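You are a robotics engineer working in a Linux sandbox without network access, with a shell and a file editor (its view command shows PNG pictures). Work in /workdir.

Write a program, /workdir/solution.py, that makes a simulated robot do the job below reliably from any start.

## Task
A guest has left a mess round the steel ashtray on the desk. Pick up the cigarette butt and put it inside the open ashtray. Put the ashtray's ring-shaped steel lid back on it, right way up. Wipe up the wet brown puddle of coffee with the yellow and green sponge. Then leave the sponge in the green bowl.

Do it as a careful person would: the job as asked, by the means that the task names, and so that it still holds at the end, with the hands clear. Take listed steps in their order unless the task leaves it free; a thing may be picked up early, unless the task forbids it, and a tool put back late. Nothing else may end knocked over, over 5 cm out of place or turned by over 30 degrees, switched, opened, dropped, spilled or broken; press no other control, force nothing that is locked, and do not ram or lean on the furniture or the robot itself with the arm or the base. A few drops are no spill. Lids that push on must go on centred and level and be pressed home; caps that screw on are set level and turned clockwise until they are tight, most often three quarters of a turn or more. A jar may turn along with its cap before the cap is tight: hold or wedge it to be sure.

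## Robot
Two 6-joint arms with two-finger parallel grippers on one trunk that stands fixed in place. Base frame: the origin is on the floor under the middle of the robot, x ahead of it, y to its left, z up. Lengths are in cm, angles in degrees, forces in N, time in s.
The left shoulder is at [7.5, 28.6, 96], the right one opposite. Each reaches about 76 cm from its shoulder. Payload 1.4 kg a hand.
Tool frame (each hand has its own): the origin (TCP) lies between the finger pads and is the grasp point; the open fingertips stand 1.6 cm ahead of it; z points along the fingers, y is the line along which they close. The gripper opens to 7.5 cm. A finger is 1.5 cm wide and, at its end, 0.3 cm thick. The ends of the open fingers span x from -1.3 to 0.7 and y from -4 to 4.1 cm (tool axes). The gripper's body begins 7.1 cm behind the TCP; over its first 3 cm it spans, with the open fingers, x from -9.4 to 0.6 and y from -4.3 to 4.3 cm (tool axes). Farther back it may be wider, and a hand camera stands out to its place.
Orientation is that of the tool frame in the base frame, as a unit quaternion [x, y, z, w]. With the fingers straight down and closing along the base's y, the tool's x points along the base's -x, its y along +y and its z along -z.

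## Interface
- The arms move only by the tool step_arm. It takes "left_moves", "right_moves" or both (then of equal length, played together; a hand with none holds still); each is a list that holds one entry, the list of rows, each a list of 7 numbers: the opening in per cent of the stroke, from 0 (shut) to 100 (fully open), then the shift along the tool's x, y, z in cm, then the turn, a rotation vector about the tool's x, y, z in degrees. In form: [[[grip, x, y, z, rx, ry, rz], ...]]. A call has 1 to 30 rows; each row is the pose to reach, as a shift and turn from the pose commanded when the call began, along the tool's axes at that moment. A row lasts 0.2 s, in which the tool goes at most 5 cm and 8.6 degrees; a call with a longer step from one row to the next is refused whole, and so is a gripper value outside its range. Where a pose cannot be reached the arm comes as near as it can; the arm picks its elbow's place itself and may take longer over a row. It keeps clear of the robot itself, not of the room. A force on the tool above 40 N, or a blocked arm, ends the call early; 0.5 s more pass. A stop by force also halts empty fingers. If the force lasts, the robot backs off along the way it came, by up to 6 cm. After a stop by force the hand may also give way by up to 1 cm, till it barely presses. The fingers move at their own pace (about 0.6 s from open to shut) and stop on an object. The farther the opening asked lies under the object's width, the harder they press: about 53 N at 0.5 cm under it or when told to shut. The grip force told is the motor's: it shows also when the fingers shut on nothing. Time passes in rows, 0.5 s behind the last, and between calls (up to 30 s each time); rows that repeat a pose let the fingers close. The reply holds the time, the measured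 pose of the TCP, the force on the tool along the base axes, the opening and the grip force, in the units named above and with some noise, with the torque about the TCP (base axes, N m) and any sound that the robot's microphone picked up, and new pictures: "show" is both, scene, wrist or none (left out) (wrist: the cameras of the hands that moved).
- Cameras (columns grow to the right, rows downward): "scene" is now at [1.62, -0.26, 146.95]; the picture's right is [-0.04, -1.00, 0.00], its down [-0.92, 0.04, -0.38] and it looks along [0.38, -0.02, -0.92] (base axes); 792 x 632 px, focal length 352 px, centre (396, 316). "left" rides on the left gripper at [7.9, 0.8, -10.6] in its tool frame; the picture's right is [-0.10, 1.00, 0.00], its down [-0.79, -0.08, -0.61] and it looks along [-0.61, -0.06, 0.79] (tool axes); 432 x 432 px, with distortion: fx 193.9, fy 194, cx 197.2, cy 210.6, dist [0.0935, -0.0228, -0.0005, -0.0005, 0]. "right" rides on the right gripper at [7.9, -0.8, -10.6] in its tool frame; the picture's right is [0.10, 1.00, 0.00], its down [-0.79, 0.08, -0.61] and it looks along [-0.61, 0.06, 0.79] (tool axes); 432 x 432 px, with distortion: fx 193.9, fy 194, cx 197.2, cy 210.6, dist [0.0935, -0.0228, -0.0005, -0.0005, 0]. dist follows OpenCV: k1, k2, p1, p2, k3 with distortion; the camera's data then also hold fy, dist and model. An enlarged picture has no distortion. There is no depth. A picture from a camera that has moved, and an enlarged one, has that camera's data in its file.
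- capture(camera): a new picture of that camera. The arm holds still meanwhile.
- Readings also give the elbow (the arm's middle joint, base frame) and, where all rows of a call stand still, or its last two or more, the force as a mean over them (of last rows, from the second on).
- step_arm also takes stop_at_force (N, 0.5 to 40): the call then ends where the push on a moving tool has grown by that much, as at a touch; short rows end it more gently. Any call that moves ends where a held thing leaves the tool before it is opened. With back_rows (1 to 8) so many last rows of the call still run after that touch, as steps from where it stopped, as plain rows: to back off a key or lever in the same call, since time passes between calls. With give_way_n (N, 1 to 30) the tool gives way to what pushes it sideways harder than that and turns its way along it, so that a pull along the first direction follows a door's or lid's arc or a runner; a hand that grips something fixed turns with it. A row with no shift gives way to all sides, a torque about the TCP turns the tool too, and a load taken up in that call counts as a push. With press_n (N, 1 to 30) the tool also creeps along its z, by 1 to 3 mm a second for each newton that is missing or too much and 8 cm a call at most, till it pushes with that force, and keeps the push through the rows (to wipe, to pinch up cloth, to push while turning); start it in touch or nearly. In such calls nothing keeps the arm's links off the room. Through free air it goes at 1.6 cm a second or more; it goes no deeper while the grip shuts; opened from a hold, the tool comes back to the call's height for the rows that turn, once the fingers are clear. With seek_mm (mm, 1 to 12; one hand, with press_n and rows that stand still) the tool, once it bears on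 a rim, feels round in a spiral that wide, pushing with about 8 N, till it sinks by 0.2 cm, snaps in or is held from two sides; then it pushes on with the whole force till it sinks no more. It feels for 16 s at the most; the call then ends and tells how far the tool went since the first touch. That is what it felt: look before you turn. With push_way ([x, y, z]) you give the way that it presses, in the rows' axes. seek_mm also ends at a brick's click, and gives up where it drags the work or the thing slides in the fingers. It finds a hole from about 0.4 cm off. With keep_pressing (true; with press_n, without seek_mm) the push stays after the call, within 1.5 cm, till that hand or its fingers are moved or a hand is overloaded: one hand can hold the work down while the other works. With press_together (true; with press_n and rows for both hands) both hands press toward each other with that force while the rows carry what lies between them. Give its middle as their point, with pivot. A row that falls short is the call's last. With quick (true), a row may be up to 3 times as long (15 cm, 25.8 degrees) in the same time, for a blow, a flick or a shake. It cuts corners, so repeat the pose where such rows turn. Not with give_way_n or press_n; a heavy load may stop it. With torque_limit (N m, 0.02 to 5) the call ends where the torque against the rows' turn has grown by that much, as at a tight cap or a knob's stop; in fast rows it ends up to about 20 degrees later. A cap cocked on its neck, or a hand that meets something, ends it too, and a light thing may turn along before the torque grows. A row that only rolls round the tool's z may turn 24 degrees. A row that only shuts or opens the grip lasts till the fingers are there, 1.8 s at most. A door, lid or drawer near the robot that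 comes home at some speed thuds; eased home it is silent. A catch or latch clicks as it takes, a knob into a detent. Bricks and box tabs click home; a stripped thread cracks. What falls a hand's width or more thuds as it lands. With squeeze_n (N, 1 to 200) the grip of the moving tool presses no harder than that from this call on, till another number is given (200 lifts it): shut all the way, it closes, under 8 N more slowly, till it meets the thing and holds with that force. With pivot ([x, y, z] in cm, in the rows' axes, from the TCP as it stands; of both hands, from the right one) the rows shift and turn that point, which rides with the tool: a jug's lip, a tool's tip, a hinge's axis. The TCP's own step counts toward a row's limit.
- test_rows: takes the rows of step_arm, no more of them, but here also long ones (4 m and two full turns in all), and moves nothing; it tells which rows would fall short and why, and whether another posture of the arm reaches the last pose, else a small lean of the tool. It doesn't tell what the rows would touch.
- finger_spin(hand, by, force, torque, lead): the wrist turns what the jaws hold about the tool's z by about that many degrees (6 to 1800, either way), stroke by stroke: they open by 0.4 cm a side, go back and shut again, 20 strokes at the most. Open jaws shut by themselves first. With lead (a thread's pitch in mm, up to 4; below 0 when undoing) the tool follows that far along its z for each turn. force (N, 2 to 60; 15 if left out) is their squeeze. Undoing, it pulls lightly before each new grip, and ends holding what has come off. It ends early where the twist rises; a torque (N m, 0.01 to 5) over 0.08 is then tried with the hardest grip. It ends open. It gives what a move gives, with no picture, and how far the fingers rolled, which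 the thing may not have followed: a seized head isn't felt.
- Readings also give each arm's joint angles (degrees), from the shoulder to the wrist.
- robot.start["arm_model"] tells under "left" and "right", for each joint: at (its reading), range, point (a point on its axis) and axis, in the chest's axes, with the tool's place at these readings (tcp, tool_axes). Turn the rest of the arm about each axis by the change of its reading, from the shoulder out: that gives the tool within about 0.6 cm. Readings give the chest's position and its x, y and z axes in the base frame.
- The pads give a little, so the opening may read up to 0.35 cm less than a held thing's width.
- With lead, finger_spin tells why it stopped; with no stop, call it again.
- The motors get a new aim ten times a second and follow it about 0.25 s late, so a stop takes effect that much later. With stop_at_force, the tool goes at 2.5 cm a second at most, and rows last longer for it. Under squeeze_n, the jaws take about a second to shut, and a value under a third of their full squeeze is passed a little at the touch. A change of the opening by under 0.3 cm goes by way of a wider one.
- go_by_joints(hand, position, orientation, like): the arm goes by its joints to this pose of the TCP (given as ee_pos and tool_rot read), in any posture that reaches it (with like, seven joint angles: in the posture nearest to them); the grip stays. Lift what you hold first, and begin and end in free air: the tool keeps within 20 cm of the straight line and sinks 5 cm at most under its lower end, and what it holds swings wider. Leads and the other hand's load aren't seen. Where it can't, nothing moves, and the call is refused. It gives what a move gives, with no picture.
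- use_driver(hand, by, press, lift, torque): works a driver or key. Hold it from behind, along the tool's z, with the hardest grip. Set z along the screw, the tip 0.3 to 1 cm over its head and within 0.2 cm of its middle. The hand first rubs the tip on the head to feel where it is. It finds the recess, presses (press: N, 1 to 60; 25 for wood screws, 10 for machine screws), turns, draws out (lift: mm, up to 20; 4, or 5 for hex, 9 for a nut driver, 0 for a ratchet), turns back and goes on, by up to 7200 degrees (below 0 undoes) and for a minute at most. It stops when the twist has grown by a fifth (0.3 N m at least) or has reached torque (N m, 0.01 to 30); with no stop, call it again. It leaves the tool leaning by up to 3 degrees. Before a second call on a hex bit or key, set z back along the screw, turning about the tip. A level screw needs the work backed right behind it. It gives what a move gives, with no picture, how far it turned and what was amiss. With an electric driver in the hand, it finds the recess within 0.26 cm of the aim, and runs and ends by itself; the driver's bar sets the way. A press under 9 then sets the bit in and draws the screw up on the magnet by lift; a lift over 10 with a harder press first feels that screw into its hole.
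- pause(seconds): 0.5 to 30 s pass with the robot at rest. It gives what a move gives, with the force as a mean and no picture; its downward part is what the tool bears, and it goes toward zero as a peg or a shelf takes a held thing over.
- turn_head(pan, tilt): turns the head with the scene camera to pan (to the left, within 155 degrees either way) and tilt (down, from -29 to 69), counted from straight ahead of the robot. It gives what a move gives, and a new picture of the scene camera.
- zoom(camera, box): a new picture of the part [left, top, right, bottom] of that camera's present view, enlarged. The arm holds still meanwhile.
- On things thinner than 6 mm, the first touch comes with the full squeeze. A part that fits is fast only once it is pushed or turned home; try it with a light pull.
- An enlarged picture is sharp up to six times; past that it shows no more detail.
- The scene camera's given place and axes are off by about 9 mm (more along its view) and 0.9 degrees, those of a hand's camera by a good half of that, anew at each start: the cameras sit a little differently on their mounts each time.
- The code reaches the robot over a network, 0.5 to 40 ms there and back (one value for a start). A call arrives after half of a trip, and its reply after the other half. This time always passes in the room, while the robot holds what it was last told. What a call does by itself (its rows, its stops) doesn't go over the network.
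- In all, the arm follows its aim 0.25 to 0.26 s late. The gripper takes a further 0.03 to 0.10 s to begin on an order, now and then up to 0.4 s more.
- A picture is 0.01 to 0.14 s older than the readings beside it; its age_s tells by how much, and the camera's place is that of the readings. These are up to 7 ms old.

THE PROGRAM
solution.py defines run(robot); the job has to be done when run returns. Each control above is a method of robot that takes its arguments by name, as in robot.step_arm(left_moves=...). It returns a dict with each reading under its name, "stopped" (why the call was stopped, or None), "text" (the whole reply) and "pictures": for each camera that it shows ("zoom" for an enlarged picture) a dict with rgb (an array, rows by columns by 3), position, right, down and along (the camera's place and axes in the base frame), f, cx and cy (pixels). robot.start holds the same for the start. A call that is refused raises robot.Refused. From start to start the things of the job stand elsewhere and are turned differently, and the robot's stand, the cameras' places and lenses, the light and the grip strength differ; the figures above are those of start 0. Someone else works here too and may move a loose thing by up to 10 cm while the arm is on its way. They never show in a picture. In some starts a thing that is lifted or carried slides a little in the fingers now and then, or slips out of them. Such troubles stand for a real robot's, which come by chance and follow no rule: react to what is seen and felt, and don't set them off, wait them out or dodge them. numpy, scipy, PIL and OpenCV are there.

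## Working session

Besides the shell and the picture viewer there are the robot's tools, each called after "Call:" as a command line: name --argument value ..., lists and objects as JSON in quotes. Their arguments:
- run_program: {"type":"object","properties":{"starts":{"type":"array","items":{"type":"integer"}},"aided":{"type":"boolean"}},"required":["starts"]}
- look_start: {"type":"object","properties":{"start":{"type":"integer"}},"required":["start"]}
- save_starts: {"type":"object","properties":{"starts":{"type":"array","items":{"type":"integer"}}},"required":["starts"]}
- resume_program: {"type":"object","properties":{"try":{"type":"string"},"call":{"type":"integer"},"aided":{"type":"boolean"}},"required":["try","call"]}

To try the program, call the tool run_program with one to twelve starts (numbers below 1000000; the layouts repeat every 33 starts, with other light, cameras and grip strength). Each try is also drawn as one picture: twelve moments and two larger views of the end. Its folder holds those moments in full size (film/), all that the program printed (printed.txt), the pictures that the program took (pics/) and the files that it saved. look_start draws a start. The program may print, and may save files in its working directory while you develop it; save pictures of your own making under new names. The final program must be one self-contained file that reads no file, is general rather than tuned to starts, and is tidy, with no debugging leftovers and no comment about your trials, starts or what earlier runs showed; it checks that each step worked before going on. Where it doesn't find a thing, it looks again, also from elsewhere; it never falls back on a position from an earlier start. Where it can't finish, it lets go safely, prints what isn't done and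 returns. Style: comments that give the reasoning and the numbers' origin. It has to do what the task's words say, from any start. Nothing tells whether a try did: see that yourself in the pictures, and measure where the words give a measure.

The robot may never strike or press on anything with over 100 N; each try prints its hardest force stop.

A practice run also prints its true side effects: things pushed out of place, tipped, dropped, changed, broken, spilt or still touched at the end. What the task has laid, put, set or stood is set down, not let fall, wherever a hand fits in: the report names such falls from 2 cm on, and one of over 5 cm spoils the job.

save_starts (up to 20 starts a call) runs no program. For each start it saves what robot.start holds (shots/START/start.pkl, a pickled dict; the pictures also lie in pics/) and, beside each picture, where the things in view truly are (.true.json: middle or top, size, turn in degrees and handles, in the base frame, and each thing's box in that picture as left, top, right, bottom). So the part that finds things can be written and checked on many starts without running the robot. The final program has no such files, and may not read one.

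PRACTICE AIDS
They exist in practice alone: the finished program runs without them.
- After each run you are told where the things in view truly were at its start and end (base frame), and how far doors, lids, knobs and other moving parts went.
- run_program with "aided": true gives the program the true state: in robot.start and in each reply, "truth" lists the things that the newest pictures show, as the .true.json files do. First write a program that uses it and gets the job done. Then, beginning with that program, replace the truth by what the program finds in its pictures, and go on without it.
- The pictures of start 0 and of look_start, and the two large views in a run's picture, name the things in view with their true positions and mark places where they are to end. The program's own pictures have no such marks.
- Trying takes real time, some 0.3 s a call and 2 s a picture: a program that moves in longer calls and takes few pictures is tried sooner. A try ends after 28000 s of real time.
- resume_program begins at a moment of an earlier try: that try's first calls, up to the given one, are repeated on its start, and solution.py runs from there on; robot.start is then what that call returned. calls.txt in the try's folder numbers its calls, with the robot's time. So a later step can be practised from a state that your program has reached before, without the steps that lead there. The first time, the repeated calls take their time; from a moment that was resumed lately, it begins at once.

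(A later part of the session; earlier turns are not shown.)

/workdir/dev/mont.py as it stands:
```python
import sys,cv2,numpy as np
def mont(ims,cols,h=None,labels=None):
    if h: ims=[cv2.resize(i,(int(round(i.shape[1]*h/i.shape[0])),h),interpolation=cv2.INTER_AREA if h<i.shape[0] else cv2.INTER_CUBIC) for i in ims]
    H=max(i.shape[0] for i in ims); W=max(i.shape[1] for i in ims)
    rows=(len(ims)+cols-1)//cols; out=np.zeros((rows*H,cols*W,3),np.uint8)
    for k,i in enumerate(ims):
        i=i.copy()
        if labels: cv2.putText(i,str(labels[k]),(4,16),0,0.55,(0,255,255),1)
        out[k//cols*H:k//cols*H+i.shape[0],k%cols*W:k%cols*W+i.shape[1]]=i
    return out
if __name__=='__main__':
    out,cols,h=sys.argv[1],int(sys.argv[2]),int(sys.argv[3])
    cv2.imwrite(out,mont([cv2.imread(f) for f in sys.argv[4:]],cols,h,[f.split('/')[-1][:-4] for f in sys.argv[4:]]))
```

Call:
run_program --starts '[1,3,4,7,9,15]' --aided true

```text
start 1: the program ran to its end; ended at 22 s after 28 calls; force stops 0; side effects: sponge was laid on the spill, not wiped over it; picture: runs/004_start1/film.png
truly, at the start (base frame, cm): cigarette butt middle [35.5, -19.9, 75.4], turned -174.0 degrees; corner ashtray middle [48.1, -20.4, 76.7], turned 90.0 degrees; corner ashtray lid middle [35.0, -6.3, 75.7], turned -25.0 degrees; sponge middle [33.8, 12.6, 76.6]; slop bowl middle [60.9, 18.7, 78.7], turned -25.0 degrees; middle desk drawer middle [48.0, -1.5, 63.8], slid to 0.0 (shut 0.0, open 29.0)
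truly, at the end (base frame, cm): cigarette butt middle [35.5, -19.9, 75.4], turned -174.0 degrees; corner ashtray middle [48.1, -20.4, 76.7], turned 90.0 degrees; corner ashtray lid middle [35.0, -6.3, 75.7], turned -25.0 degrees; sponge middle [33.8, 12.6, 76.6]; slop bowl middle [60.9, 18.7, 78.7], turned -25.0 degrees; middle desk drawer middle [48.0, -1.5, 63.8], slid to 0.0 (shut 0.0, open 29.0); right desk drawer middle [48.4, -41.2, 64.1], slid to 0.0 (shut 0.0, open 29.0); used napkin middle [77.7, -10.6, 77.0], its own corners [[70.5, -11.0, 78.7], [77.1, -4.3, 75.3], [85.0, -10.5, 75.1], [79.2, -13.9, 82.4]], 58% lying open
truly, parts that move: middle desk drawer slides from 0 (shut) to 290 (open) mm: 0 at the start, 0 to 0 on the way, 0 at the end; right desk drawer slides from 0 (shut) to 290 (open) mm: 0 at the start, 0 to 0 on the way, 0 at the end
1 go left [20.74 40.32 98.  ] err [-0.43 -0.24 -0.11] rot [-0.2  0.7  0. ] [-1.8, -2.0, -2.7] 7.5 None
2 go right [ 22.91 -36.16  98.  ] err [0.09 0.06 0.02] rot [ 0.   0.1 -0.1] [-0.4, 1.4, -0.8] 7.51 None
10 go right [ 35 -25  92] err [-0.13 -0.01  0.33] rot [ 0.7 -0.6 -0.2] [-0.3, 0.5, 2.9] 4.88 None
11 go right [ 48.88 -23.81  85.7 ] err [-0.3   0.04 -0.34] rot [-0.9  0.7  0.1] [-3.8, 1.4, 0.9] 4.88 None
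12 go right [ 48.88 -23.81  85.7 ] err [ 0.06 -0.01 -0.19] rot [-0.2  0.1  0.1] [-2.8, 0.3, -0.4] 4.88 None
15 go right [ 48.88 -23.81  81.2 ] err [0.6  0.09 0.67] rot [ 0.  -0.7  0.3] [-0.5, 1.0, 1.7] 4.88 None
16 go right [ 48.88 -23.81  81.2 ] err [-0.06  0.04 -0.04] rot [ 0.1 -0.1  0.3] [0.4, 0.7, 1.6] 4.88 None
20 go right [37.21 -9.01 84.7 ] err [ 0.15 -0.25  0.22] rot [ 0.2  0.2 -0.1] [0.1, -0.7, -1.3] 4.88 None
21 go right [37.21 -9.01 84.7 ] err [-0.   -0.01  0.21] rot [0.  0.2 0.1] [-0.5, -1.1, -1.0] 4.88 None
24 go right [37.21 -9.01 79.7 ] err [0.17 0.17 0.48] rot [ 0.4 -0.7 -0.1] [0.1, -1.1, 2.1] 4.88 None
25 go right [37.21 -9.01 79.7 ] err [0.03 0.08 0.01] rot [ 0.1 -0.3 -0.2] [-0.1, -0.9, 3.0] 4.88 None

start 3: the program ran to its end; ended at 23 s after 28 calls; force stops 0; side effects: sponge was laid on the spill, not wiped over it; picture: runs/004_start3/film.png
truly, at the start (base frame, cm): cigarette butt middle [49.0, -21.8, 75.4], turned -25.0 degrees; corner ashtray middle [66.5, -21.1, 76.7], turned 169.0 degrees; corner ashtray lid middle [41.5, -13.0, 75.7], turned -178.0 degrees; sponge middle [39.2, 14.7, 76.6]; slop bowl middle [51.6, 14.2, 78.5], turned -90.0 degrees; yellow flask middle [8.7, -70.7, 82.8], turned 180.0 degrees; crumpled tissue middle [6.4, -78.4, 73.9], its own corners [[4.7, -74.6, 76.3], [8.9, -74.4, 73.8], [9.9, -80.7, 75.7], [6.1, -81.8, 77.2]], 55% lying open
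truly, at the end (base frame, cm): cigarette butt middle [49.0, -21.8, 75.4], turned -25.0 degrees; corner ashtray middle [66.5, -21.1, 76.7], turned 169.0 degrees; corner ashtray lid middle [41.5, -13.0, 75.7], turned -178.0 degrees; sponge middle [39.2, 14.7, 76.6]; slop bowl middle [51.6, 14.2, 78.5], turned -90.0 degrees; middle desk drawer middle [53.0, -11.5, 63.8], slid to 0.0 (shut 0.0, open 29.0); right desk drawer middle [53.4, -51.2, 64.1], slid to 0.0 (shut 0.0, open 29.0); used napkin middle [82.7, -20.6, 77.0], its own corners [[75.5, -21.0, 78.7], [82.1, -14.3, 75.3], [90.0, -20.5, 75.1], [84.2, -23.9, 82.4]], 58% lying open
truly, parts that move: middle desk drawer slides from 0 (shut) to 290 (open) mm: 0 at the start, 0 to 0 on the way, 0 at the end; right desk drawer slides from 0 (shut) to 290 (open) mm: 0 at the start, 0 to 0 on the way, 0 at the end
1 go left [20.74 40.32 98.  ] err [-0.31 -0.09 -0.29] rot [-0.2  0.8  0.4] [-2.1, -2.2, -2.5] 7.48 None
2 go right [ 22.91 -36.16  98.  ] err [0.08 0.11 0.11] rot [ 0.1  0.3 -0. ] [0.3, -1.2, 1.8] 7.5 None
10 go right [ 35 -25  92] err [ 0.02 -0.07  0.11] rot [ 0.3 -1.  -0.2] [1.5, 0.6, 2.6] 4.91 None
11 go right [ 67.01 -24.56  85.7 ] err [0.37 0.24 0.6 ] rot [-0.5 -1.1  0.2] [-15.2, -0.5, -1.1] 4.91 None
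12 go right [ 67.01 -24.56  85.7 ] err [-1.36 -0.17 -2.27] rot [-0.4  4.   0.1] [-8.7, 0.4, -1.5] 4.91 None
15 go right [ 67.01 -24.56  81.2 ] err [ 0.57  0.   -0.02] rot [ 0.3 -0.8 -0.2] [12.4, 1.5, -1.8] 4.91 None
16 go right [ 67.01 -24.56  81.2 ] err [0.26 0.01 0.28] rot [ 0.2 -0.6 -0.1] [7.8, -0.1, -1.5] 4.91 None
20 go right [ 43.01 -16.16  84.7 ] err [ 0.16 -0.26 -0.38] rot [-0.1  1.1 -0.1] [5.4, 1.7, -0.3] 4.91 None
21 go right [ 43.01 -16.16  84.7 ] err [-0.32 -0.04 -0.23] rot [-0.1  0.4  0.1] [4.9, 0.9, -0.8] 4.91 None
24 go right [ 43.01 -16.16  79.7 ] err [0.22 0.14 0.66] rot [ 0.4 -1.1  0.1] [-0.5, -0.2, 1.5] 4.91 None
25 go right [ 43.01 -16.16  79.7 ] err [-0.16 -0.01 -0.14] rot [-0.2 -0.1  0. ] [-0.9, -1.0, 0.9] 4.91 None

start 4: the program ran to its end; ended at 22 s after 28 calls; force stops 0; side effects: sponge was laid on the spill, not wiped over it; picture: runs/004_start4/film.png
truly, at the start (base frame, cm): cigarette butt middle [50.3, -5.5, 75.4], turned 47.0 degrees; corner ashtray middle [59.8, -0.3, 76.7], turned -29.0 degrees; corner ashtray lid middle [37.2, 8.3, 75.7], turned 172.0 degrees; sponge middle [40.2, 34.1, 76.6]; slop bowl middle [58.2, 24.5, 78.5], turned -27.0 degrees; yellow flask middle [3.7, -50.7, 82.8], turned 180.0 degrees; right desk drawer middle [48.4, -31.2, 64.1], slid to 0.0 (shut 0.0, open 29.0); middle desk drawer middle [48.0, 8.5, 63.8], slid to 0.0 (shut 0.0, open 29.0)
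truly, at the end (base frame, cm): cigarette butt middle [50.3, -5.5, 75.4], turned 47.0 degrees; corner ashtray middle [59.8, -0.3, 76.7], turned -29.0 degrees; corner ashtray lid middle [37.2, 8.3, 75.7], turned 172.0 degrees; sponge middle [40.2, 34.1, 76.6]; slop bowl middle [58.2, 24.5, 78.5], turned -27.0 degrees; middle desk drawer middle [48.0, 8.5, 63.8], slid to 0.0 (shut 0.0, open 29.0); used napkin middle [77.7, -0.6, 77.0], its own corners [[70.5, -1.0, 78.7], [77.1, 5.7, 75.3], [85.0, -0.5, 75.1], [79.2, -3.9, 82.4]], 58% lying open; right desk drawer middle [48.4, -31.2, 64.1], slid to 0.0 (shut 0.0, open 29.0)
truly, parts that move: right desk drawer slides from 0 (shut) to 290 (open) mm: 0 at the start, 0 to 0 on the way, 0 at the end; middle desk drawer slides from 0 (shut) to 290 (open) mm: 0 at the start, 0 to 0 on the way, 0 at the end; black case lid turns from 0 (shut) to 120 (open) degrees: -0 at the start, -0 to -0 on the way, -0 at the end
1 go left [20.74 40.32 98.  ] err [ 0.22  0.05 -0.02] rot [-0.2  0.5  0.2] [4.1, 1.2, 1.8] 7.51 None
2 go right [ 22.91 -36.16  98.  ] err [-0.01 -0.04  0.11] rot [-0.2  0.6  0.2] [3.3, -2.0, 2.9] 7.47 None
10 go right [ 35 -25  92] err [0.18 0.07 0.31] rot [ 0.7 -0.9 -0.8] [-3.6, -1.1, 0.8] 4.93 None
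11 go right [61.49 -3.36 85.7 ] err [-0.22 -0.16  0.2 ] rot [-0.3 -0.2  0. ] [-14.9, -7.4, -1.7] 4.93 None
12 go right [61.49 -3.36 85.7 ] err [0.22 0.13 0.05] rot [ 0.  -0.4  0.2] [-9.0, -5.3, -0.8] 4.93 None
15 go right [61.49 -3.36 81.2 ] err [-0.45 -0.18 -1.82] rot [-0.8  1.8  0. ] [9.4, 4.2, -2.1] 4.93 None
16 go right [61.49 -3.36 81.2 ] err [-0.14 -0.03  0.02] rot [-0.1  0.1  0.1] [5.9, 2.1, -1.0] 4.93 None
20 go right [39.91  6.09 84.7 ] err [ 0.05  0.04 -0.3 ] rot [-0.1  0.5  0.3] [0.2, -0.6, -1.2] 4.93 None
21 go right [39.91  6.09 84.7 ] err [0.16 0.07 0.11] rot [-0.  -0.2 -0.1] [4.0, 3.3, 0.5] 4.93 None
24 go right [39.91  6.09 79.7 ] err [-0.04  0.16  1.25] rot [ 1. -1. -0.] [0.4, 0.4, 2.1] 4.93 None
25 go right [39.91  6.09 79.7 ] err [-0.3  -0.28 -0.6 ] rot [-0.5  0.5 -0.1] [-2.1, -3.8, 0.7] 4.93 None

start 7: the program ran to its end; ended at 22 s after 28 calls; force stops 0; side effects: sponge was laid on the spill, not wiped over it; picture: runs/004_start7/film.png
truly, at the start (base frame, cm): cigarette butt middle [36.6, -20.9, 75.4], turned 44.0 degrees; corner ashtray middle [57.9, -12.2, 76.7], turned -115.0 degrees; corner ashtray lid middle [41.5, -1.7, 75.7], turned 101.0 degrees; sponge middle [39.5, 29.0, 76.6]; slop bowl middle [67.5, 31.5, 78.9], turned -106.0 degrees
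truly, at the end (base frame, cm): cigarette butt middle [36.6, -20.9, 75.4], turned 44.0 degrees; corner ashtray middle [57.9, -12.2, 76.7], turned -115.0 degrees; corner ashtray lid middle [41.5, -1.7, 75.7], turned 101.0 degrees; sponge middle [39.5, 29.0, 76.6]; slop bowl middle [67.5, 31.5, 78.9], turned -106.0 degrees; middle desk drawer middle [53.0, 8.5, 63.8], slid to 0.0 (shut 0.0, open 29.0); right desk drawer middle [53.4, -31.2, 64.1], slid to 0.0 (shut 0.0, open 29.0); used napkin middle [82.7, -0.6, 77.0], its own corners [[75.5, -1.0, 78.7], [82.1, 5.7, 75.3], [90.0, -0.5, 75.1], [84.2, -3.9, 82.4]], 58% lying open
truly, parts that move: right desk drawer slides from 0 (shut) to 290 (open) mm: 0 at the start, 0 to 0 on the way, 0 at the end; middle desk drawer slides from 0 (shut) to 290 (open) mm: 0 at the start, 0 to 0 on the way, 0 at the end
1 go left [20.74 40.32 98.  ] err [-0.09 -0.    0.14] rot [ 0.2 -0.3  0.2] [0.1, -1.2, 1.8] 7.52 None
2 go right [ 22.91 -36.16  98.  ] err [ 0.15 -0.08  0.  ] rot [-0.3  0.3 -0.1] [2.2, -0.9, 1.0] 7.51 None
10 go right [ 35 -25  92] err [-0.16  0.06  0.56] rot [ 0.8 -0.6 -0.4] [-2.9, -1.2, 0.7] 4.91 None
11 go right [ 59.04 -15.51  85.7 ] err [ 0.02  0.17 -0.34] rot [-0.4  0.   0. ] [-2.0, -1.0, -0.1] 4.91 None
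12 go right [ 59.04 -15.51  85.7 ] err [-0.01  0.1  -0.32] rot [-0.   0.1  0.3] [-1.7, 0.2, 0.1] 4.91 None
15 go right [ 59.04 -15.51  81.2 ] err [0.22 0.07 0.82] rot [ 0.2 -0.4  0.2] [-0.4, -0.1, 1.7] 4.91 None
16 go right [ 59.04 -15.51  81.2 ] err [-0.09  0.03 -0.07] rot [-0.1  0.1  0.1] [0.1, -0.5, 2.4] 4.91 None
20 go right [43.68 -4.44 84.7 ] err [0.22 0.01 0.48] rot [-0.1 -0.  -0.3] [3.5, 2.2, -0.3] 4.91 None
21 go right [43.68 -4.44 84.7 ] err [ 0.09 -0.05  0.15] rot [ 0.1 -0.4  0. ] [3.8, 2.3, -0.8] 4.91 None
24 go right [43.68 -4.44 79.7 ] err [0.31 0.19 0.91] rot [ 0.5 -1.2  0. ] [0.3, -0.2, 1.7] 4.91 None
25 go right [43.68 -4.44 79.7 ] err [-0.01  0.03  0.01] rot [-0.1 -0.2 -0. ] [0.7, -0.1, 0.7] 4.91 None

start 9: the program ran to its end; ended at 22 s after 28 calls; force stops 0; side effects: sponge was laid on the spill, not wiped over it; picture: runs/004_start9/film.png
truly, at the start (base frame, cm): cigarette butt middle [40.6, -28.0, 75.4], turned -125.0 degrees; corner ashtray middle [62.8, -12.3, 76.7], turned 91.0 degrees; corner ashtray lid middle [44.2, 4.9, 75.7], turned -32.0 degrees; sponge middle [41.8, 26.8, 76.6]; slop bowl middle [67.7, 28.3, 78.7], turned 100.0 degrees; flask cap middle [13.7, -55.7, 92.6], turned 180.0 degrees; yellow flask middle [13.7, -55.7, 82.8], turned 180.0 degrees; lid middle [7.6, -65.9, 84.0], turned -130.0 degrees; crumpled tissue middle [11.4, -63.4, 73.9], its own corners [[9.7, -59.6, 76.3], [13.9, -59.4, 73.8], [14.9, -65.7, 75.7], [11.1, -66.8, 77.2]], 55% lying open; talc bottle middle [7.6, -65.9, 78.3], turned -130.0 degrees; black case lid middle [6.2, -70.9, 80.8], turned to -0.0 degrees (shut 0.0, open 120.0); black flip-top case middle [6.2, -70.9, 75.7], turned 180.0 degrees
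truly, at the end (base frame, cm): cigarette butt middle [40.6, -28.0, 75.4], turned -125.0 degrees; corner ashtray middle [62.8, -12.3, 76.7], turned 91.0 degrees; corner ashtray lid middle [44.2, 4.9, 75.7], turned -32.0 degrees; sponge middle [41.8, 26.8, 76.6]; slop bowl middle [67.7, 28.3, 78.7], turned 100.0 degrees; middle desk drawer middle [58.0, 3.5, 63.8], slid to 0.0 (shut 0.0, open 29.0); used napkin middle [87.7, -5.6, 77.0], its own corners [[80.5, -6.0, 78.7], [87.1, 0.7, 75.3], [95.0, -5.5, 75.1], [89.2, -8.9, 82.4]], 58% lying open; right desk drawer middle [58.4, -36.2, 64.1], slid to 0.0 (shut 0.0, open 29.0)
truly, parts that move: black case lid turns from 0 (shut) to 120 (open) degrees: -0 at the start, -0 to -0 on the way, -0 at the end; right desk drawer slides from 0 (shut) to 290 (open) mm: 0 at the start, 0 to 0 on the way, 0 at the end; middle desk drawer slides from 0 (shut) to 290 (open) mm: 0 at the start, 0 to 0 on the way, 0 at the end
1 go left [20.74 40.32 98.  ] err [-0.13 -0.    0.29] rot [ 0.3 -0.3 -0.1] [2.0, 1.4, 1.4] 7.52 None
2 go right [ 22.91 -36.16  98.  ] err [-0.07 -0.18  0.12] rot [-0.3  0.4 -0. ] [3.1, -2.2, 2.3] 7.51 None
10 go right [ 35 -25  92] err [0.01 0.13 0.34] rot [ 0.7 -0.9 -0.3] [-1.8, -1.4, 2.4] 4.92 None
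11 go right [ 63.84 -15.64  85.7 ] err [-0.03 -0.1  -0.36] rot [-0.5 -0.  -0.1] [-11.5, -2.5, -0.7] 4.92 None
12 go right [ 63.84 -15.64  85.7 ] err [0.13 0.06 0.17] rot [-0.  -0.2  0.2] [-7.1, -1.4, 0.1] 4.92 None
15 go right [ 63.84 -15.64  81.2 ] err [0.09 0.04 0.57] rot [-0.  -0.2  0.2] [0.8, -0.4, 1.6] 4.92 None
16 go right [ 63.84 -15.64  81.2 ] err [-0.03  0.02 -0.09] rot [-0.2  0.1  0. ] [-0.6, 0.0, 1.8] 4.92 None
20 go right [46.56  2.32 84.7 ] err [0.08 0.13 0.56] rot [-0.1  0.4 -0.1] [3.7, 3.7, -0.1] 4.92 None
21 go right [46.56  2.32 84.7 ] err [-0.02  0.1   0.04] rot [ 0.3 -0.2  0.1] [3.7, 2.4, -0.5] 4.92 None
24 go right [46.56  2.32 79.7 ] err [0.26 0.22 1.26] rot [ 1.2 -1.3 -0. ] [-2.9, -2.3, 0.3] 4.92 None
25 go right [46.56  2.32 79.7 ] err [-0.06 -0.07 -0.23] rot [-0.1  0.  -0.1] [-2.0, -1.5, 0.9] 4.92 None

start 15: the program ran to its end; ended at 22 s after 28 calls; force stops 0; side effects: sponge was laid on the spill, not wiped over it; picture: runs/004_start15/film.png
truly, at the start (base frame, cm): cigarette butt middle [32.7, -37.1, 75.4], turned 178.0 degrees; corner ashtray middle [52.0, -11.8, 76.7], turned 2.0 degrees; corner ashtray lid middle [35.5, 1.1, 75.7], turned 12.0 degrees; sponge middle [36.0, 12.5, 76.6]; slop bowl middle [59.9, 16.9, 78.7], turned 165.0 degrees; middle desk drawer middle [48.0, -1.5, 63.8], slid to 0.0 (shut 0.0, open 29.0)
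truly, at the end (base frame, cm): cigarette butt middle [32.7, -37.1, 75.4], turned 178.0 degrees; corner ashtray middle [52.0, -11.8, 76.7], turned 2.0 degrees; corner ashtray lid middle [35.5, 1.1, 75.7], turned 12.0 degrees; sponge middle [36.0, 12.5, 76.6]; slop bowl middle [59.9, 16.9, 78.7], turned 165.0 degrees; middle desk drawer middle [48.0, -1.5, 63.8], slid to 0.0 (shut 0.0, open 29.0); used napkin middle [77.7, -10.6, 77.0], its own corners [[70.5, -11.0, 78.7], [77.1, -4.3, 75.3], [85.0, -10.5, 75.1], [79.2, -13.9, 82.4]], 58% lying open
truly, parts that move: middle desk drawer slides from 0 (shut) to 290 (open) mm: 0 at the start, 0 to 0 on the way, 0 at the end; right desk drawer slides from 0 (shut) to 290 (open) mm: 0 at the start, 0 to 0 on the way, 0 at the end
1 go left [20.74 40.32 98.  ] err [-0.28 -0.25  0.  ] rot [-0.   0.5  0.2] [-1.5, -1.8, -1.8] 7.49 None
2 go right [ 22.91 -36.16  98.  ] err [0.06 0.06 0.02] rot [-0.2  0.3 -0. ] [1.7, 0.8, 0.7] 7.48 None
10 go right [ 35 -25  92] err [-0.02 -0.03  0.32] rot [ 0.5 -0.5 -0.2] [3.1, 0.5, 1.7] 4.91 None
11 go right [ 53.29 -15.05  85.7 ] err [-0.52 -0.24 -0.33] rot [-0.5  0.7 -0.6] [-3.7, -1.8, 1.6] 4.91 None
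12 go right [ 53.29 -15.05  85.7 ] err [0.17 0.13 0.12] rot [ 0.2 -0.3  0.1] [-3.0, -1.9, -0.1] 4.91 None
15 go right [ 53.29 -15.05  81.2 ] err [0.53 0.16 0.49] rot [ 0.3 -0.9  0.1] [0.0, 0.4, 0.9] 4.91 None
16 go right [ 53.29 -15.05  81.2 ] err [0.07 0.02 0.01] rot [-0.  -0.1  0.4] [-1.2, 0.0, 1.7] 4.91 None
20 go right [38.04 -1.31 84.7 ] err [0.22 0.03 0.19] rot [-0.2 -0.2  0.6] [2.4, 2.2, -1.3] 4.91 None
21 go right [38.04 -1.31 84.7 ] err [ 0.02 -0.02  0.04] rot [-0.1  0.3 -0.1] [2.8, 1.8, -0.5] 4.91 None
24 go right [38.04 -1.31 79.7 ] err [0.21 0.2  0.86] rot [ 0.8 -0.5 -0.2] [0.5, -0.2, 1.1] 4.91 None
25 go right [38.04 -1.31 79.7 ] err [-0.05 -0.09 -0.04] rot [ 0.2 -0.2 -0.2] [1.0, -0.1, 2.1] 4.91 None
```

```bash
cd /workdir; ls runs/004_start4/pics/*.png | xargs -n1 basename | tr '\n' ' '; F=""; for s in 1 4 9; do F="$F $(ls runs/004_start$s/pics/*zoom.png | tail -8 | sed -n '1p;3p;5p;7p')"; done; python3 dev/mont.py dev/a.png 4 400 $F;  F=""; for s in 1 4 9; do F="$F $(ls runs/004_start$s/pics/*zoom.png | tail -8 | sed -n '2p;4p;6p;8p')"; done; python3 dev/mont.py dev/b.png 4 320 $F
```

```text
000_left.png 000_right.png 000_scene.png 003_scene.png 004_zoom.png 005_zoom.png 006_zoom.png 007_zoom.png 008_zoom.png 009_zoom.png 013_right.png 014_zoom.png 015_zoom.png 017_right.png 018_zoom.png 019_zoom.png 023_right.png 024_zoom.png 025_zoom.png 027_right.png 028_zoom.png 029_zoom.png 
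```

View /workdir/dev/a.png

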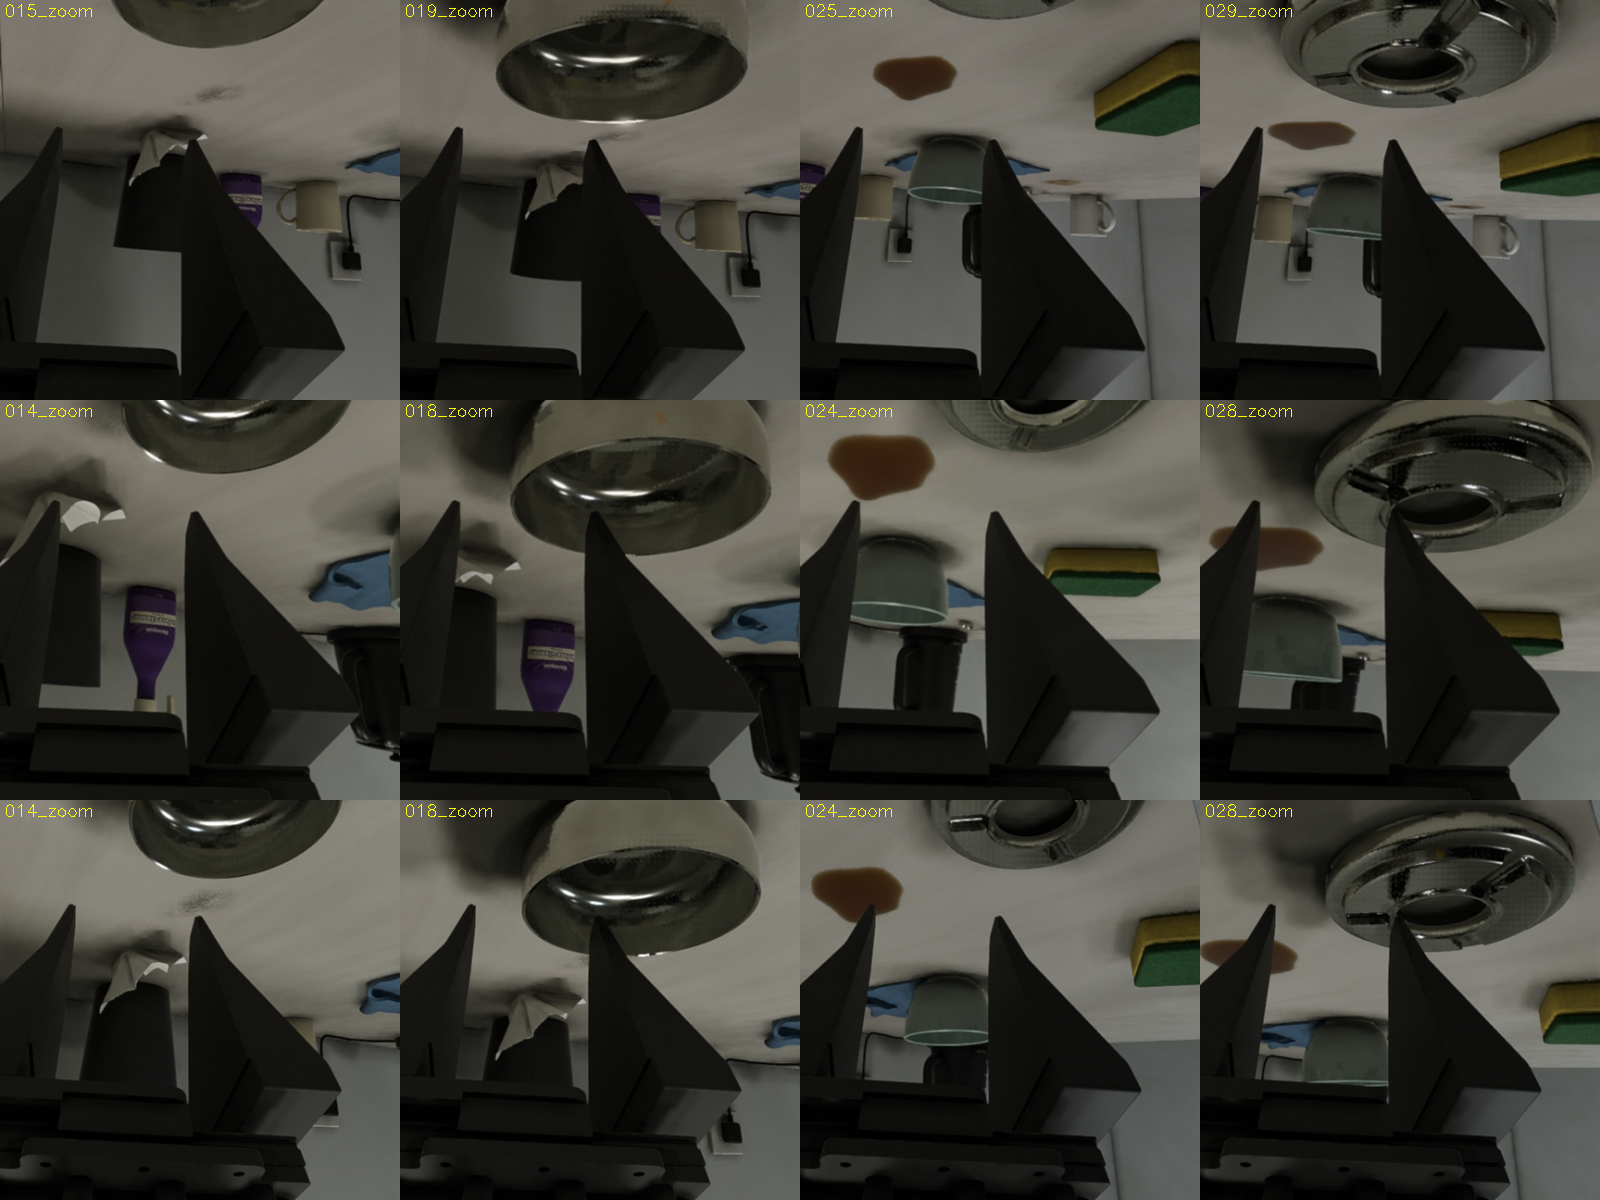

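View /workdir/dev/b.png

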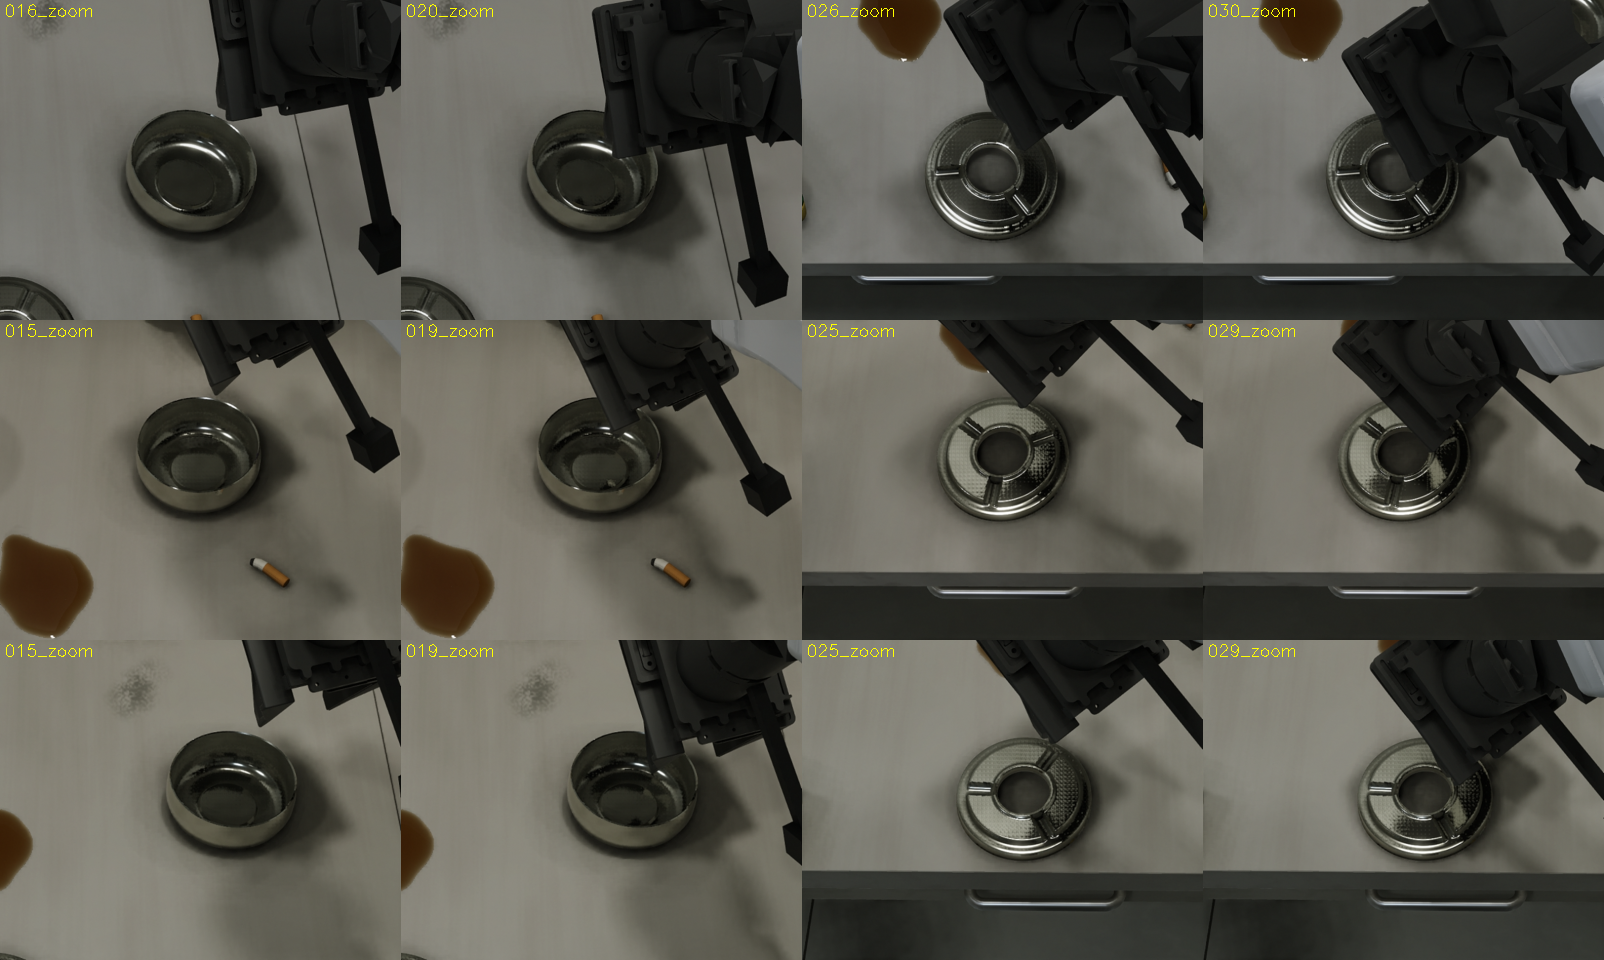

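```bash
cd /workdir; cat > dev/v.py <<'E'
import numpy as np, cv2, pickle, json, glob
from scipy import ndimage as ndi
from scipy.spatial.transform import Rotation as Rot
np.set_printoptions(precision=2,suppress=True,linewidth=170)
def load(run): return pickle.load(open(f'/workdir/runs/{run}/log.pkl','rb'))
def pics(L): return [(i,k,p) for i,(n,a,r) in enumerate(L) for k,p in r.get('pictures',{}).items()]
def proj(p,P):
    d=np.asarray(P)-p['position']; z=d@p['along']
    return np.stack([p['cx']+p['f']*(d@p['right'])/z,p['cy']+p['f']*(d@p['down'])/z],-1)
def bgr(p,g=1): return (255*(p['rgb'][:,:,::-1]/255.)**g).astype('uint8')
E
cd dev; python3 -c "
from v import *
a=[p for i,k,p in pics(load('003_start5')) if k=='zoom'][-1]
Z=[p for i,k,p in pics(load('002_start0')) if k=='zoom' and p['rgb'].shape[0]==432]
f=lambda im:cv2.resize(im[::-1,::-1],None,fx=3.5,fy=3.5,interpolation=cv2.INTER_CUBIC)
cv2.imwrite('a.png',np.vstack([f(bgr(a,.8)[80:240]),f(bgr(Z[5],.7)[230:365])]))
"
```

```text
(no output)
```

View /workdir/dev/a.png

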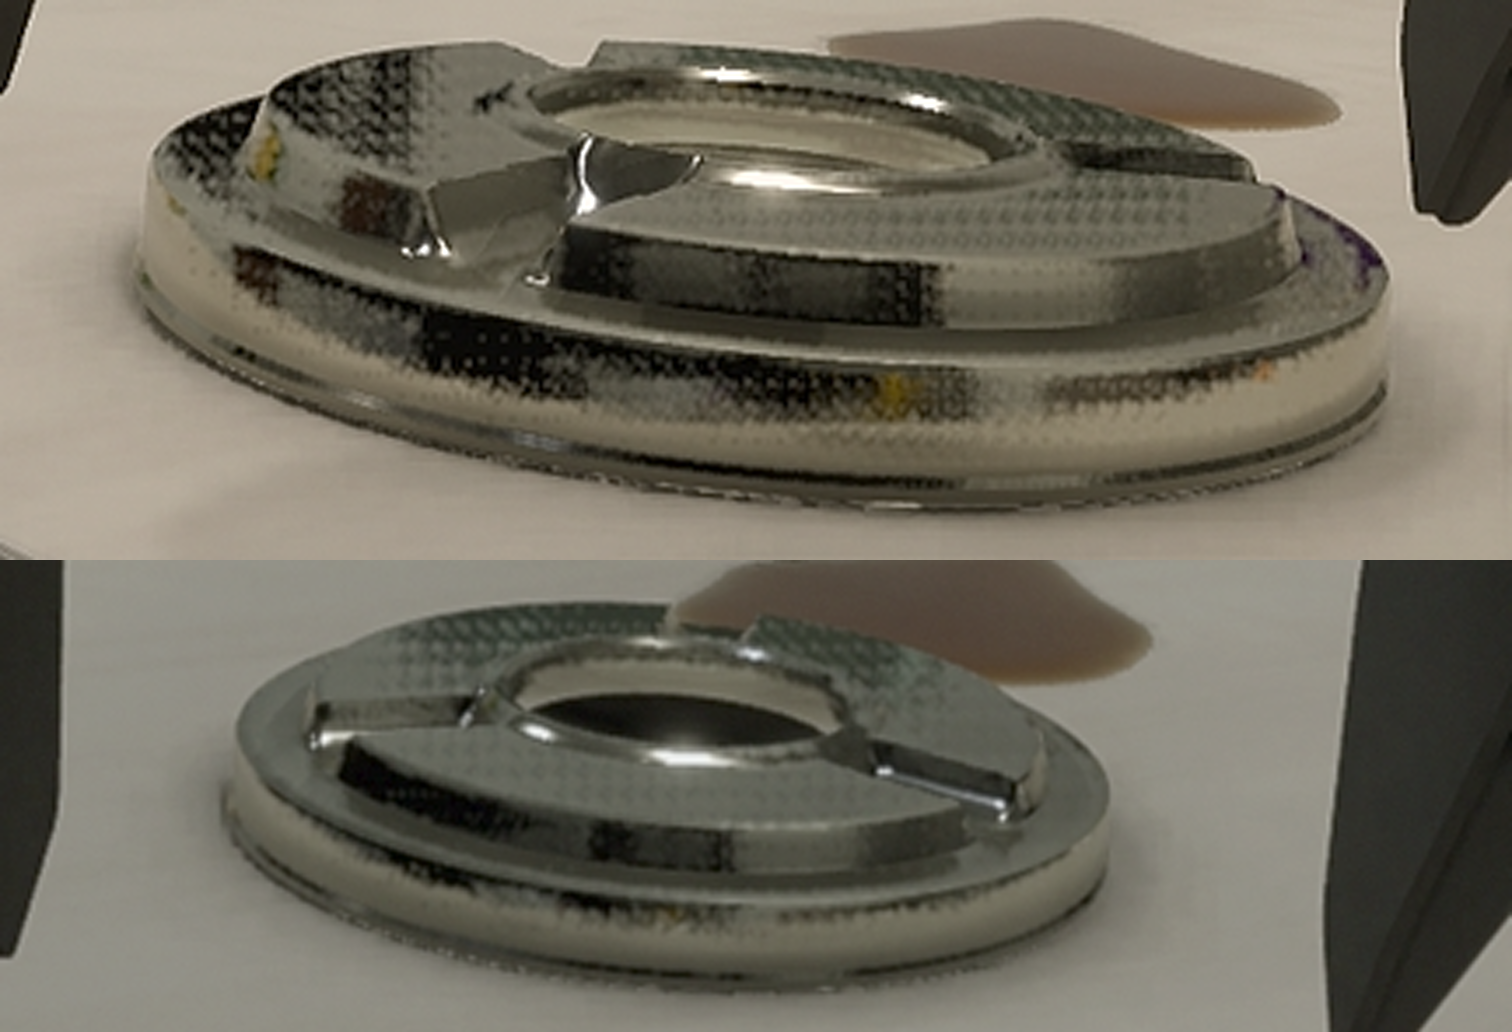

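```bash
cd /workdir/dev; cat > ik.py <<'E'
from v import *
def ik(h,p,R):
    s=1 if h=='right' else -1
    W=p-16.63*R[:,2]-4.4*R[:,0]-np.array([6,-30*s,96])
    q1=np.arctan2(W[1],W[0]); Z=Rot.from_euler('z',-q1).as_matrix(); W=Z@W; Rl=Z@R
    z=Rl[:,2]; lean=np.arctan2(z[0],-z[2]); side=np.arcsin(z[1])
    r=W[0]-7.4*np.sin(lean)-2; u=W[2]+7.4*np.cos(lean)
    d=np.hypot(r,u); a,b=26.4,np.hypot(24.5,6)
    el=np.arccos(np.clip((d*d-a*a-b*b)/(2*a*b),-1,1))
    q2=np.arctan2(r,u)-np.arctan2(b*np.sin(el),a+b*np.cos(el)); q4=el+np.arctan2(6,24.5)
    x0=np.array([-np.cos(lean),0,-np.sin(lean)]); roll=np.arctan2(np.cross(x0,Rl[:,0])@z,x0@Rl[:,0])
    return np.degrees([s*q1,q2,q4,np.pi-q2-q4-lean,np.pi/2-s*side,s*roll])
if __name__=='__main__':
  for run in ('004_start4','004_start9','004_start7'):
    L=load(run); h='right'
    P=lambda r:(np.array(r[h+'_ee_pos']),Rot.from_quat(r[h+'_tool_rot']).as_matrix())
    p,R=P(L[0][2]); qp=ik(h,p,R); print(run,qp,L[0][2][h+'_joint angles'])
    for n,a,r in L:
        if n=='step_arm' and h+'_moves' in a:
            row=np.array(a[h+'_moves'][0][-1]); p=p+R@row[1:4]; R=R@Rot.from_rotvec(row[4:],degrees=True).as_matrix()
            q=ik(h,*P(r)); print('moved',q-qp,' cmd-meas',ik(h,p,R)-q,p-P(r)[0],r[h+'_force']); qp=q
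E
python3 ik.py
```

```text
004_start4 [-23.22   6.12  91.4   82.62  90.56 -23.22] [-23.2, 6.1, 0.0, 91.4, 82.6, 90.6, -23.2]
moved [  3.46 -16.17  22.18  -5.63  -0.12  23.28]  cmd-meas [-0.25 -0.49  0.56 -0.57 -0.44 -0.06] [ 0.    0.04 -0.11] [3.3, -2.0, 2.9]
moved [ 29.34   7.09   7.01 -35.58  -0.78   0.49]  cmd-meas [ 0.07  0.29  0.21 -0.18  0.21 -0.55] [-0.04 -0.08 -0.23] [-3.6, -1.1, 0.8]
moved [ 15.77  67.84 -83.75   1.9   -1.38  -3.68]  cmd-meas [ 0.18  1.31 -1.13  0.27 -0.25 -0.2 ] [-0.04  0.26 -0.71] [-14.9, -7.4, -1.7]
moved [-0.02  2.39 -4.22  1.52 -0.33 -0.05]  cmd-meas [ 0.14  0.59  0.26 -0.06 -0.26  0.03] [-0.26  0.13 -0.76] [-9.0, -5.3, -0.8]
moved [-0.01  1.96  9.74 -9.41 -0.    0.24]  cmd-meas [ 0.12 -1.47  0.93 -0.64 -0.25  0.04] [0.13 0.29 1.06] [9.4, 4.2, -2.1]
moved [-0.   -2.45  1.34 -0.7  -0.04 -0.07]  cmd-meas [ 0.09 -1.11  0.32 -0.54 -0.22  0.11] [0.24 0.3  1.05] [5.9, 2.1, -1.0]
moved [ 0.03 -2.11 -8.29  9.42  0.08  0.04]  cmd-meas [ 0.04  0.13 -1.04  0.58 -0.32  0.05] [0.05 0.18 0.41] [-10.5, -4.2, -2.5]
moved [ 20.72 -30.19  59.92 -28.42  -1.14  -0.96]  cmd-meas [ 0.17 -1.1   0.39 -0.15  0.29  0.1 ] [-0.02  0.08  0.71] [0.2, -0.6, -1.2]
moved [ 0.15 -0.54  0.1  -0.11  0.67  0.12]  cmd-meas [ 0.19 -1.23  0.84 -0.35  0.13  0.15] [-0.18  0.01  0.6 ] [4.0, 3.3, 0.5]
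moved [ 0.22  3.34  5.06 -9.73  0.01  0.21]  cmd-meas [-0.02  0.88 -0.13 -0.04 -0.03 -0.01] [-0.09 -0.11 -0.65] [0.4, 0.4, 2.1]
moved [-0.17  2.42 -0.28  0.   -0.13 -0.04]  cmd-meas [-0.05  0.53 -0.83  0.32 -0.07 -0.14] [ 0.21  0.16 -0.05] [-2.1, -3.8, 0.7]
moved [ 0.   -4.58 -3.36  8.88  0.04  0.01]  cmd-meas [-0.05 -0.56 -0.89  0.53 -0.11 -0.15] [0.32 0.3  0.87] [-0.8, -0.4, -2.6]
004_start9 [-31.51   5.95  91.63  82.41  90.67 -31.51] [-31.5, 5.9, 0.0, 91.7, 82.3, 90.6, -31.5]
moved [ 11.29 -16.24  22.07  -5.55  -0.27  31.33]  cmd-meas [ 0.18 -0.28  0.45 -0.45 -0.4   0.14] [ 0.05  0.17 -0.12] [3.1, -2.2, 2.3]
moved [ 29.93   6.96   7.16 -35.37  -0.89   0.42]  cmd-meas [ 0.3   0.87 -0.17 -0.16  0.29 -0.19] [ 0.09  0.07 -0.32] [-1.8, -1.4, 2.4]
moved [  3.91  61.03 -69.03  -5.89  -1.17  -3.45]  cmd-meas [ 0.21  1.01 -1.5   0.97 -0.29 -0.11] [ 0.    0.31 -0.26] [-11.5, -2.5, -0.7]
moved [-0.02  0.14 -1.36  0.93 -0.46 -0.  ]  cmd-meas [ 0.17  0.86 -0.91  0.74 -0.3   0.04] [-0.12  0.24 -0.43] [-7.1, -1.4, 0.1]
moved [-0.01  1.89  5.81 -7.71 -0.01 -0.01]  cmd-meas [ 0.16  1.03 -0.02 -0.12 -0.29  0.22] [-0.27  0.21 -1.  ] [0.8, -0.4, 1.6]
moved [ 0.04  0.48  0.46 -0.58  0.14  0.12]  cmd-meas [ 0.09  0.88  0.13 -0.28 -0.44  0.26] [-0.25  0.19 -0.91] [-0.6, 0.0, 1.8]
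moved [-0.02 -0.79 -5.91  8.27 -0.04 -0.08]  cmd-meas [ 0.06 -0.95 -0.46  0.58 -0.42  0.3 ] [0.11 0.24 1.14] [-0.6, -0.6, -2.6]
moved [ 24.45 -20.83  35.45 -15.94  -0.53  -0.17]  cmd-meas [ 0.08 -1.28  1.3  -1.37 -0.01 -0.11] [0.   0.09 0.6 ] [3.7, 3.7, -0.1]
moved [ 0.04 -0.28  2.08 -2.58 -0.06 -0.17]  cmd-meas [ 0.02 -1.05  0.86 -0.77  0.11 -0.17] [ 0.04 -0.01  0.55] [3.7, 2.4, -0.5]
moved [-0.08  3.58  3.97 -8.92  0.03  0.04]  cmd-meas [ 0.02  0.76  0.09 -0.06  0.2  -0.29] [-0.15 -0.19 -0.71] [-2.9, -2.3, 0.3]
moved [ 0.03  1.83 -0.26  0.23  0.21 -0.02]  cmd-meas [ 0.    0.64 -0.27  0.38  0.1  -0.37] [-0.09 -0.15 -0.47] [-2.0, -1.5, 0.9]
moved [-0.12 -3.53 -3.6   8.62 -0.12 -0.05]  cmd-meas [ 0.15 -0.95 -0.38  0.58  0.24 -0.29] [0.13 0.15 0.94] [-0.2, 1.1, -3.4]
004_start7 [29.92 13.81 81.76 84.04 89.56 29.7 ] [29.9, 13.9, 0.0, 81.7, 84.1, 89.6, 29.7]
moved [-49.75 -23.82  31.96  -7.59   0.82 -29.37]  cmd-meas [-0.21 -0.53  0.4  -0.04 -0.38 -0.36] [-0.16  0.07  0.  ] [2.2, -0.9, 1.0]
moved [ 29.37   6.36   6.88 -34.17  -1.04  -0.11]  cmd-meas [ 0.4   0.68  0.32 -0.57  0.36 -0.33] [ 0.01  0.08 -0.44] [-2.9, -1.2, 0.7]
moved [  5.62  48.78 -45.79 -17.04  -1.17  -3.54]  cmd-meas [ 0.07  0.24  0.21 -0.09 -0.28 -0.41] [-0.15  0.08 -0.33] [-2.0, -1.0, -0.1]
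moved [-0.23 -0.15  0.24 -0.12 -0.6  -0.16]  cmd-meas [-0.02 -0.09  0.07  0.31 -0.19 -0.27] [-0.14 -0.02 -0.01] [-1.7, 0.2, 0.1]
moved [-0.13  2.81  3.24 -6.57 -0.12  0.  ]  cmd-meas [ 0.02  0.41  0.98 -0.67  0.01 -0.14] [-0.38 -0.09 -0.83] [-0.4, -0.1, 1.7]
moved [ 0.11  0.51  1.02 -1.01  0.25  0.06]  cmd-meas [-0.05  0.46  0.76 -0.59 -0.03 -0.06] [-0.31 -0.13 -0.76] [0.1, -0.5, 2.4]
moved [-0.09 -2.65 -3.44  7.86 -0.09 -0.03]  cmd-meas [ 0.04 -1.03 -0.44  0.32  0.05 -0.03] [0.29 0.1  1.15] [3.8, 1.3, -2.8]
moved [ 18.58 -19.65  31.13 -13.29  -0.36  -0.6 ]  cmd-meas [ 0.15 -0.87  0.72 -0.93  0.2  -0.34] [0.05 0.08 0.43] [3.5, 2.2, -0.3]
moved [ 0.01 -0.12  1.22 -1.49 -0.1  -0.25]  cmd-meas [ 0.23 -0.58  0.5  -0.64  0.15 -0.2 ] [-0.02  0.13  0.27] [3.8, 2.3, -0.8]
moved [ 0.16  5.42  3.49 -9.85  0.19  0.05]  cmd-meas [ 0.12  0.72  0.34 -0.47 -0.11 -0.12] [-0.27 -0.03 -0.64] [0.3, -0.2, 1.7]
moved [ 0.04  1.14  0.05  0.02 -0.01  0.13]  cmd-meas [ 0.    0.77  0.23 -0.32 -0.34 -0.15] [-0.26 -0.07 -0.64] [0.7, -0.1, 0.7]
moved [-0.26 -4.77 -2.94  9.17 -0.23 -0.07]  cmd-meas [ 0.24 -0.85 -0.41  0.49 -0.13 -0.09] [0.09 0.32 0.79] [-3.7, -2.0, -1.1]
```

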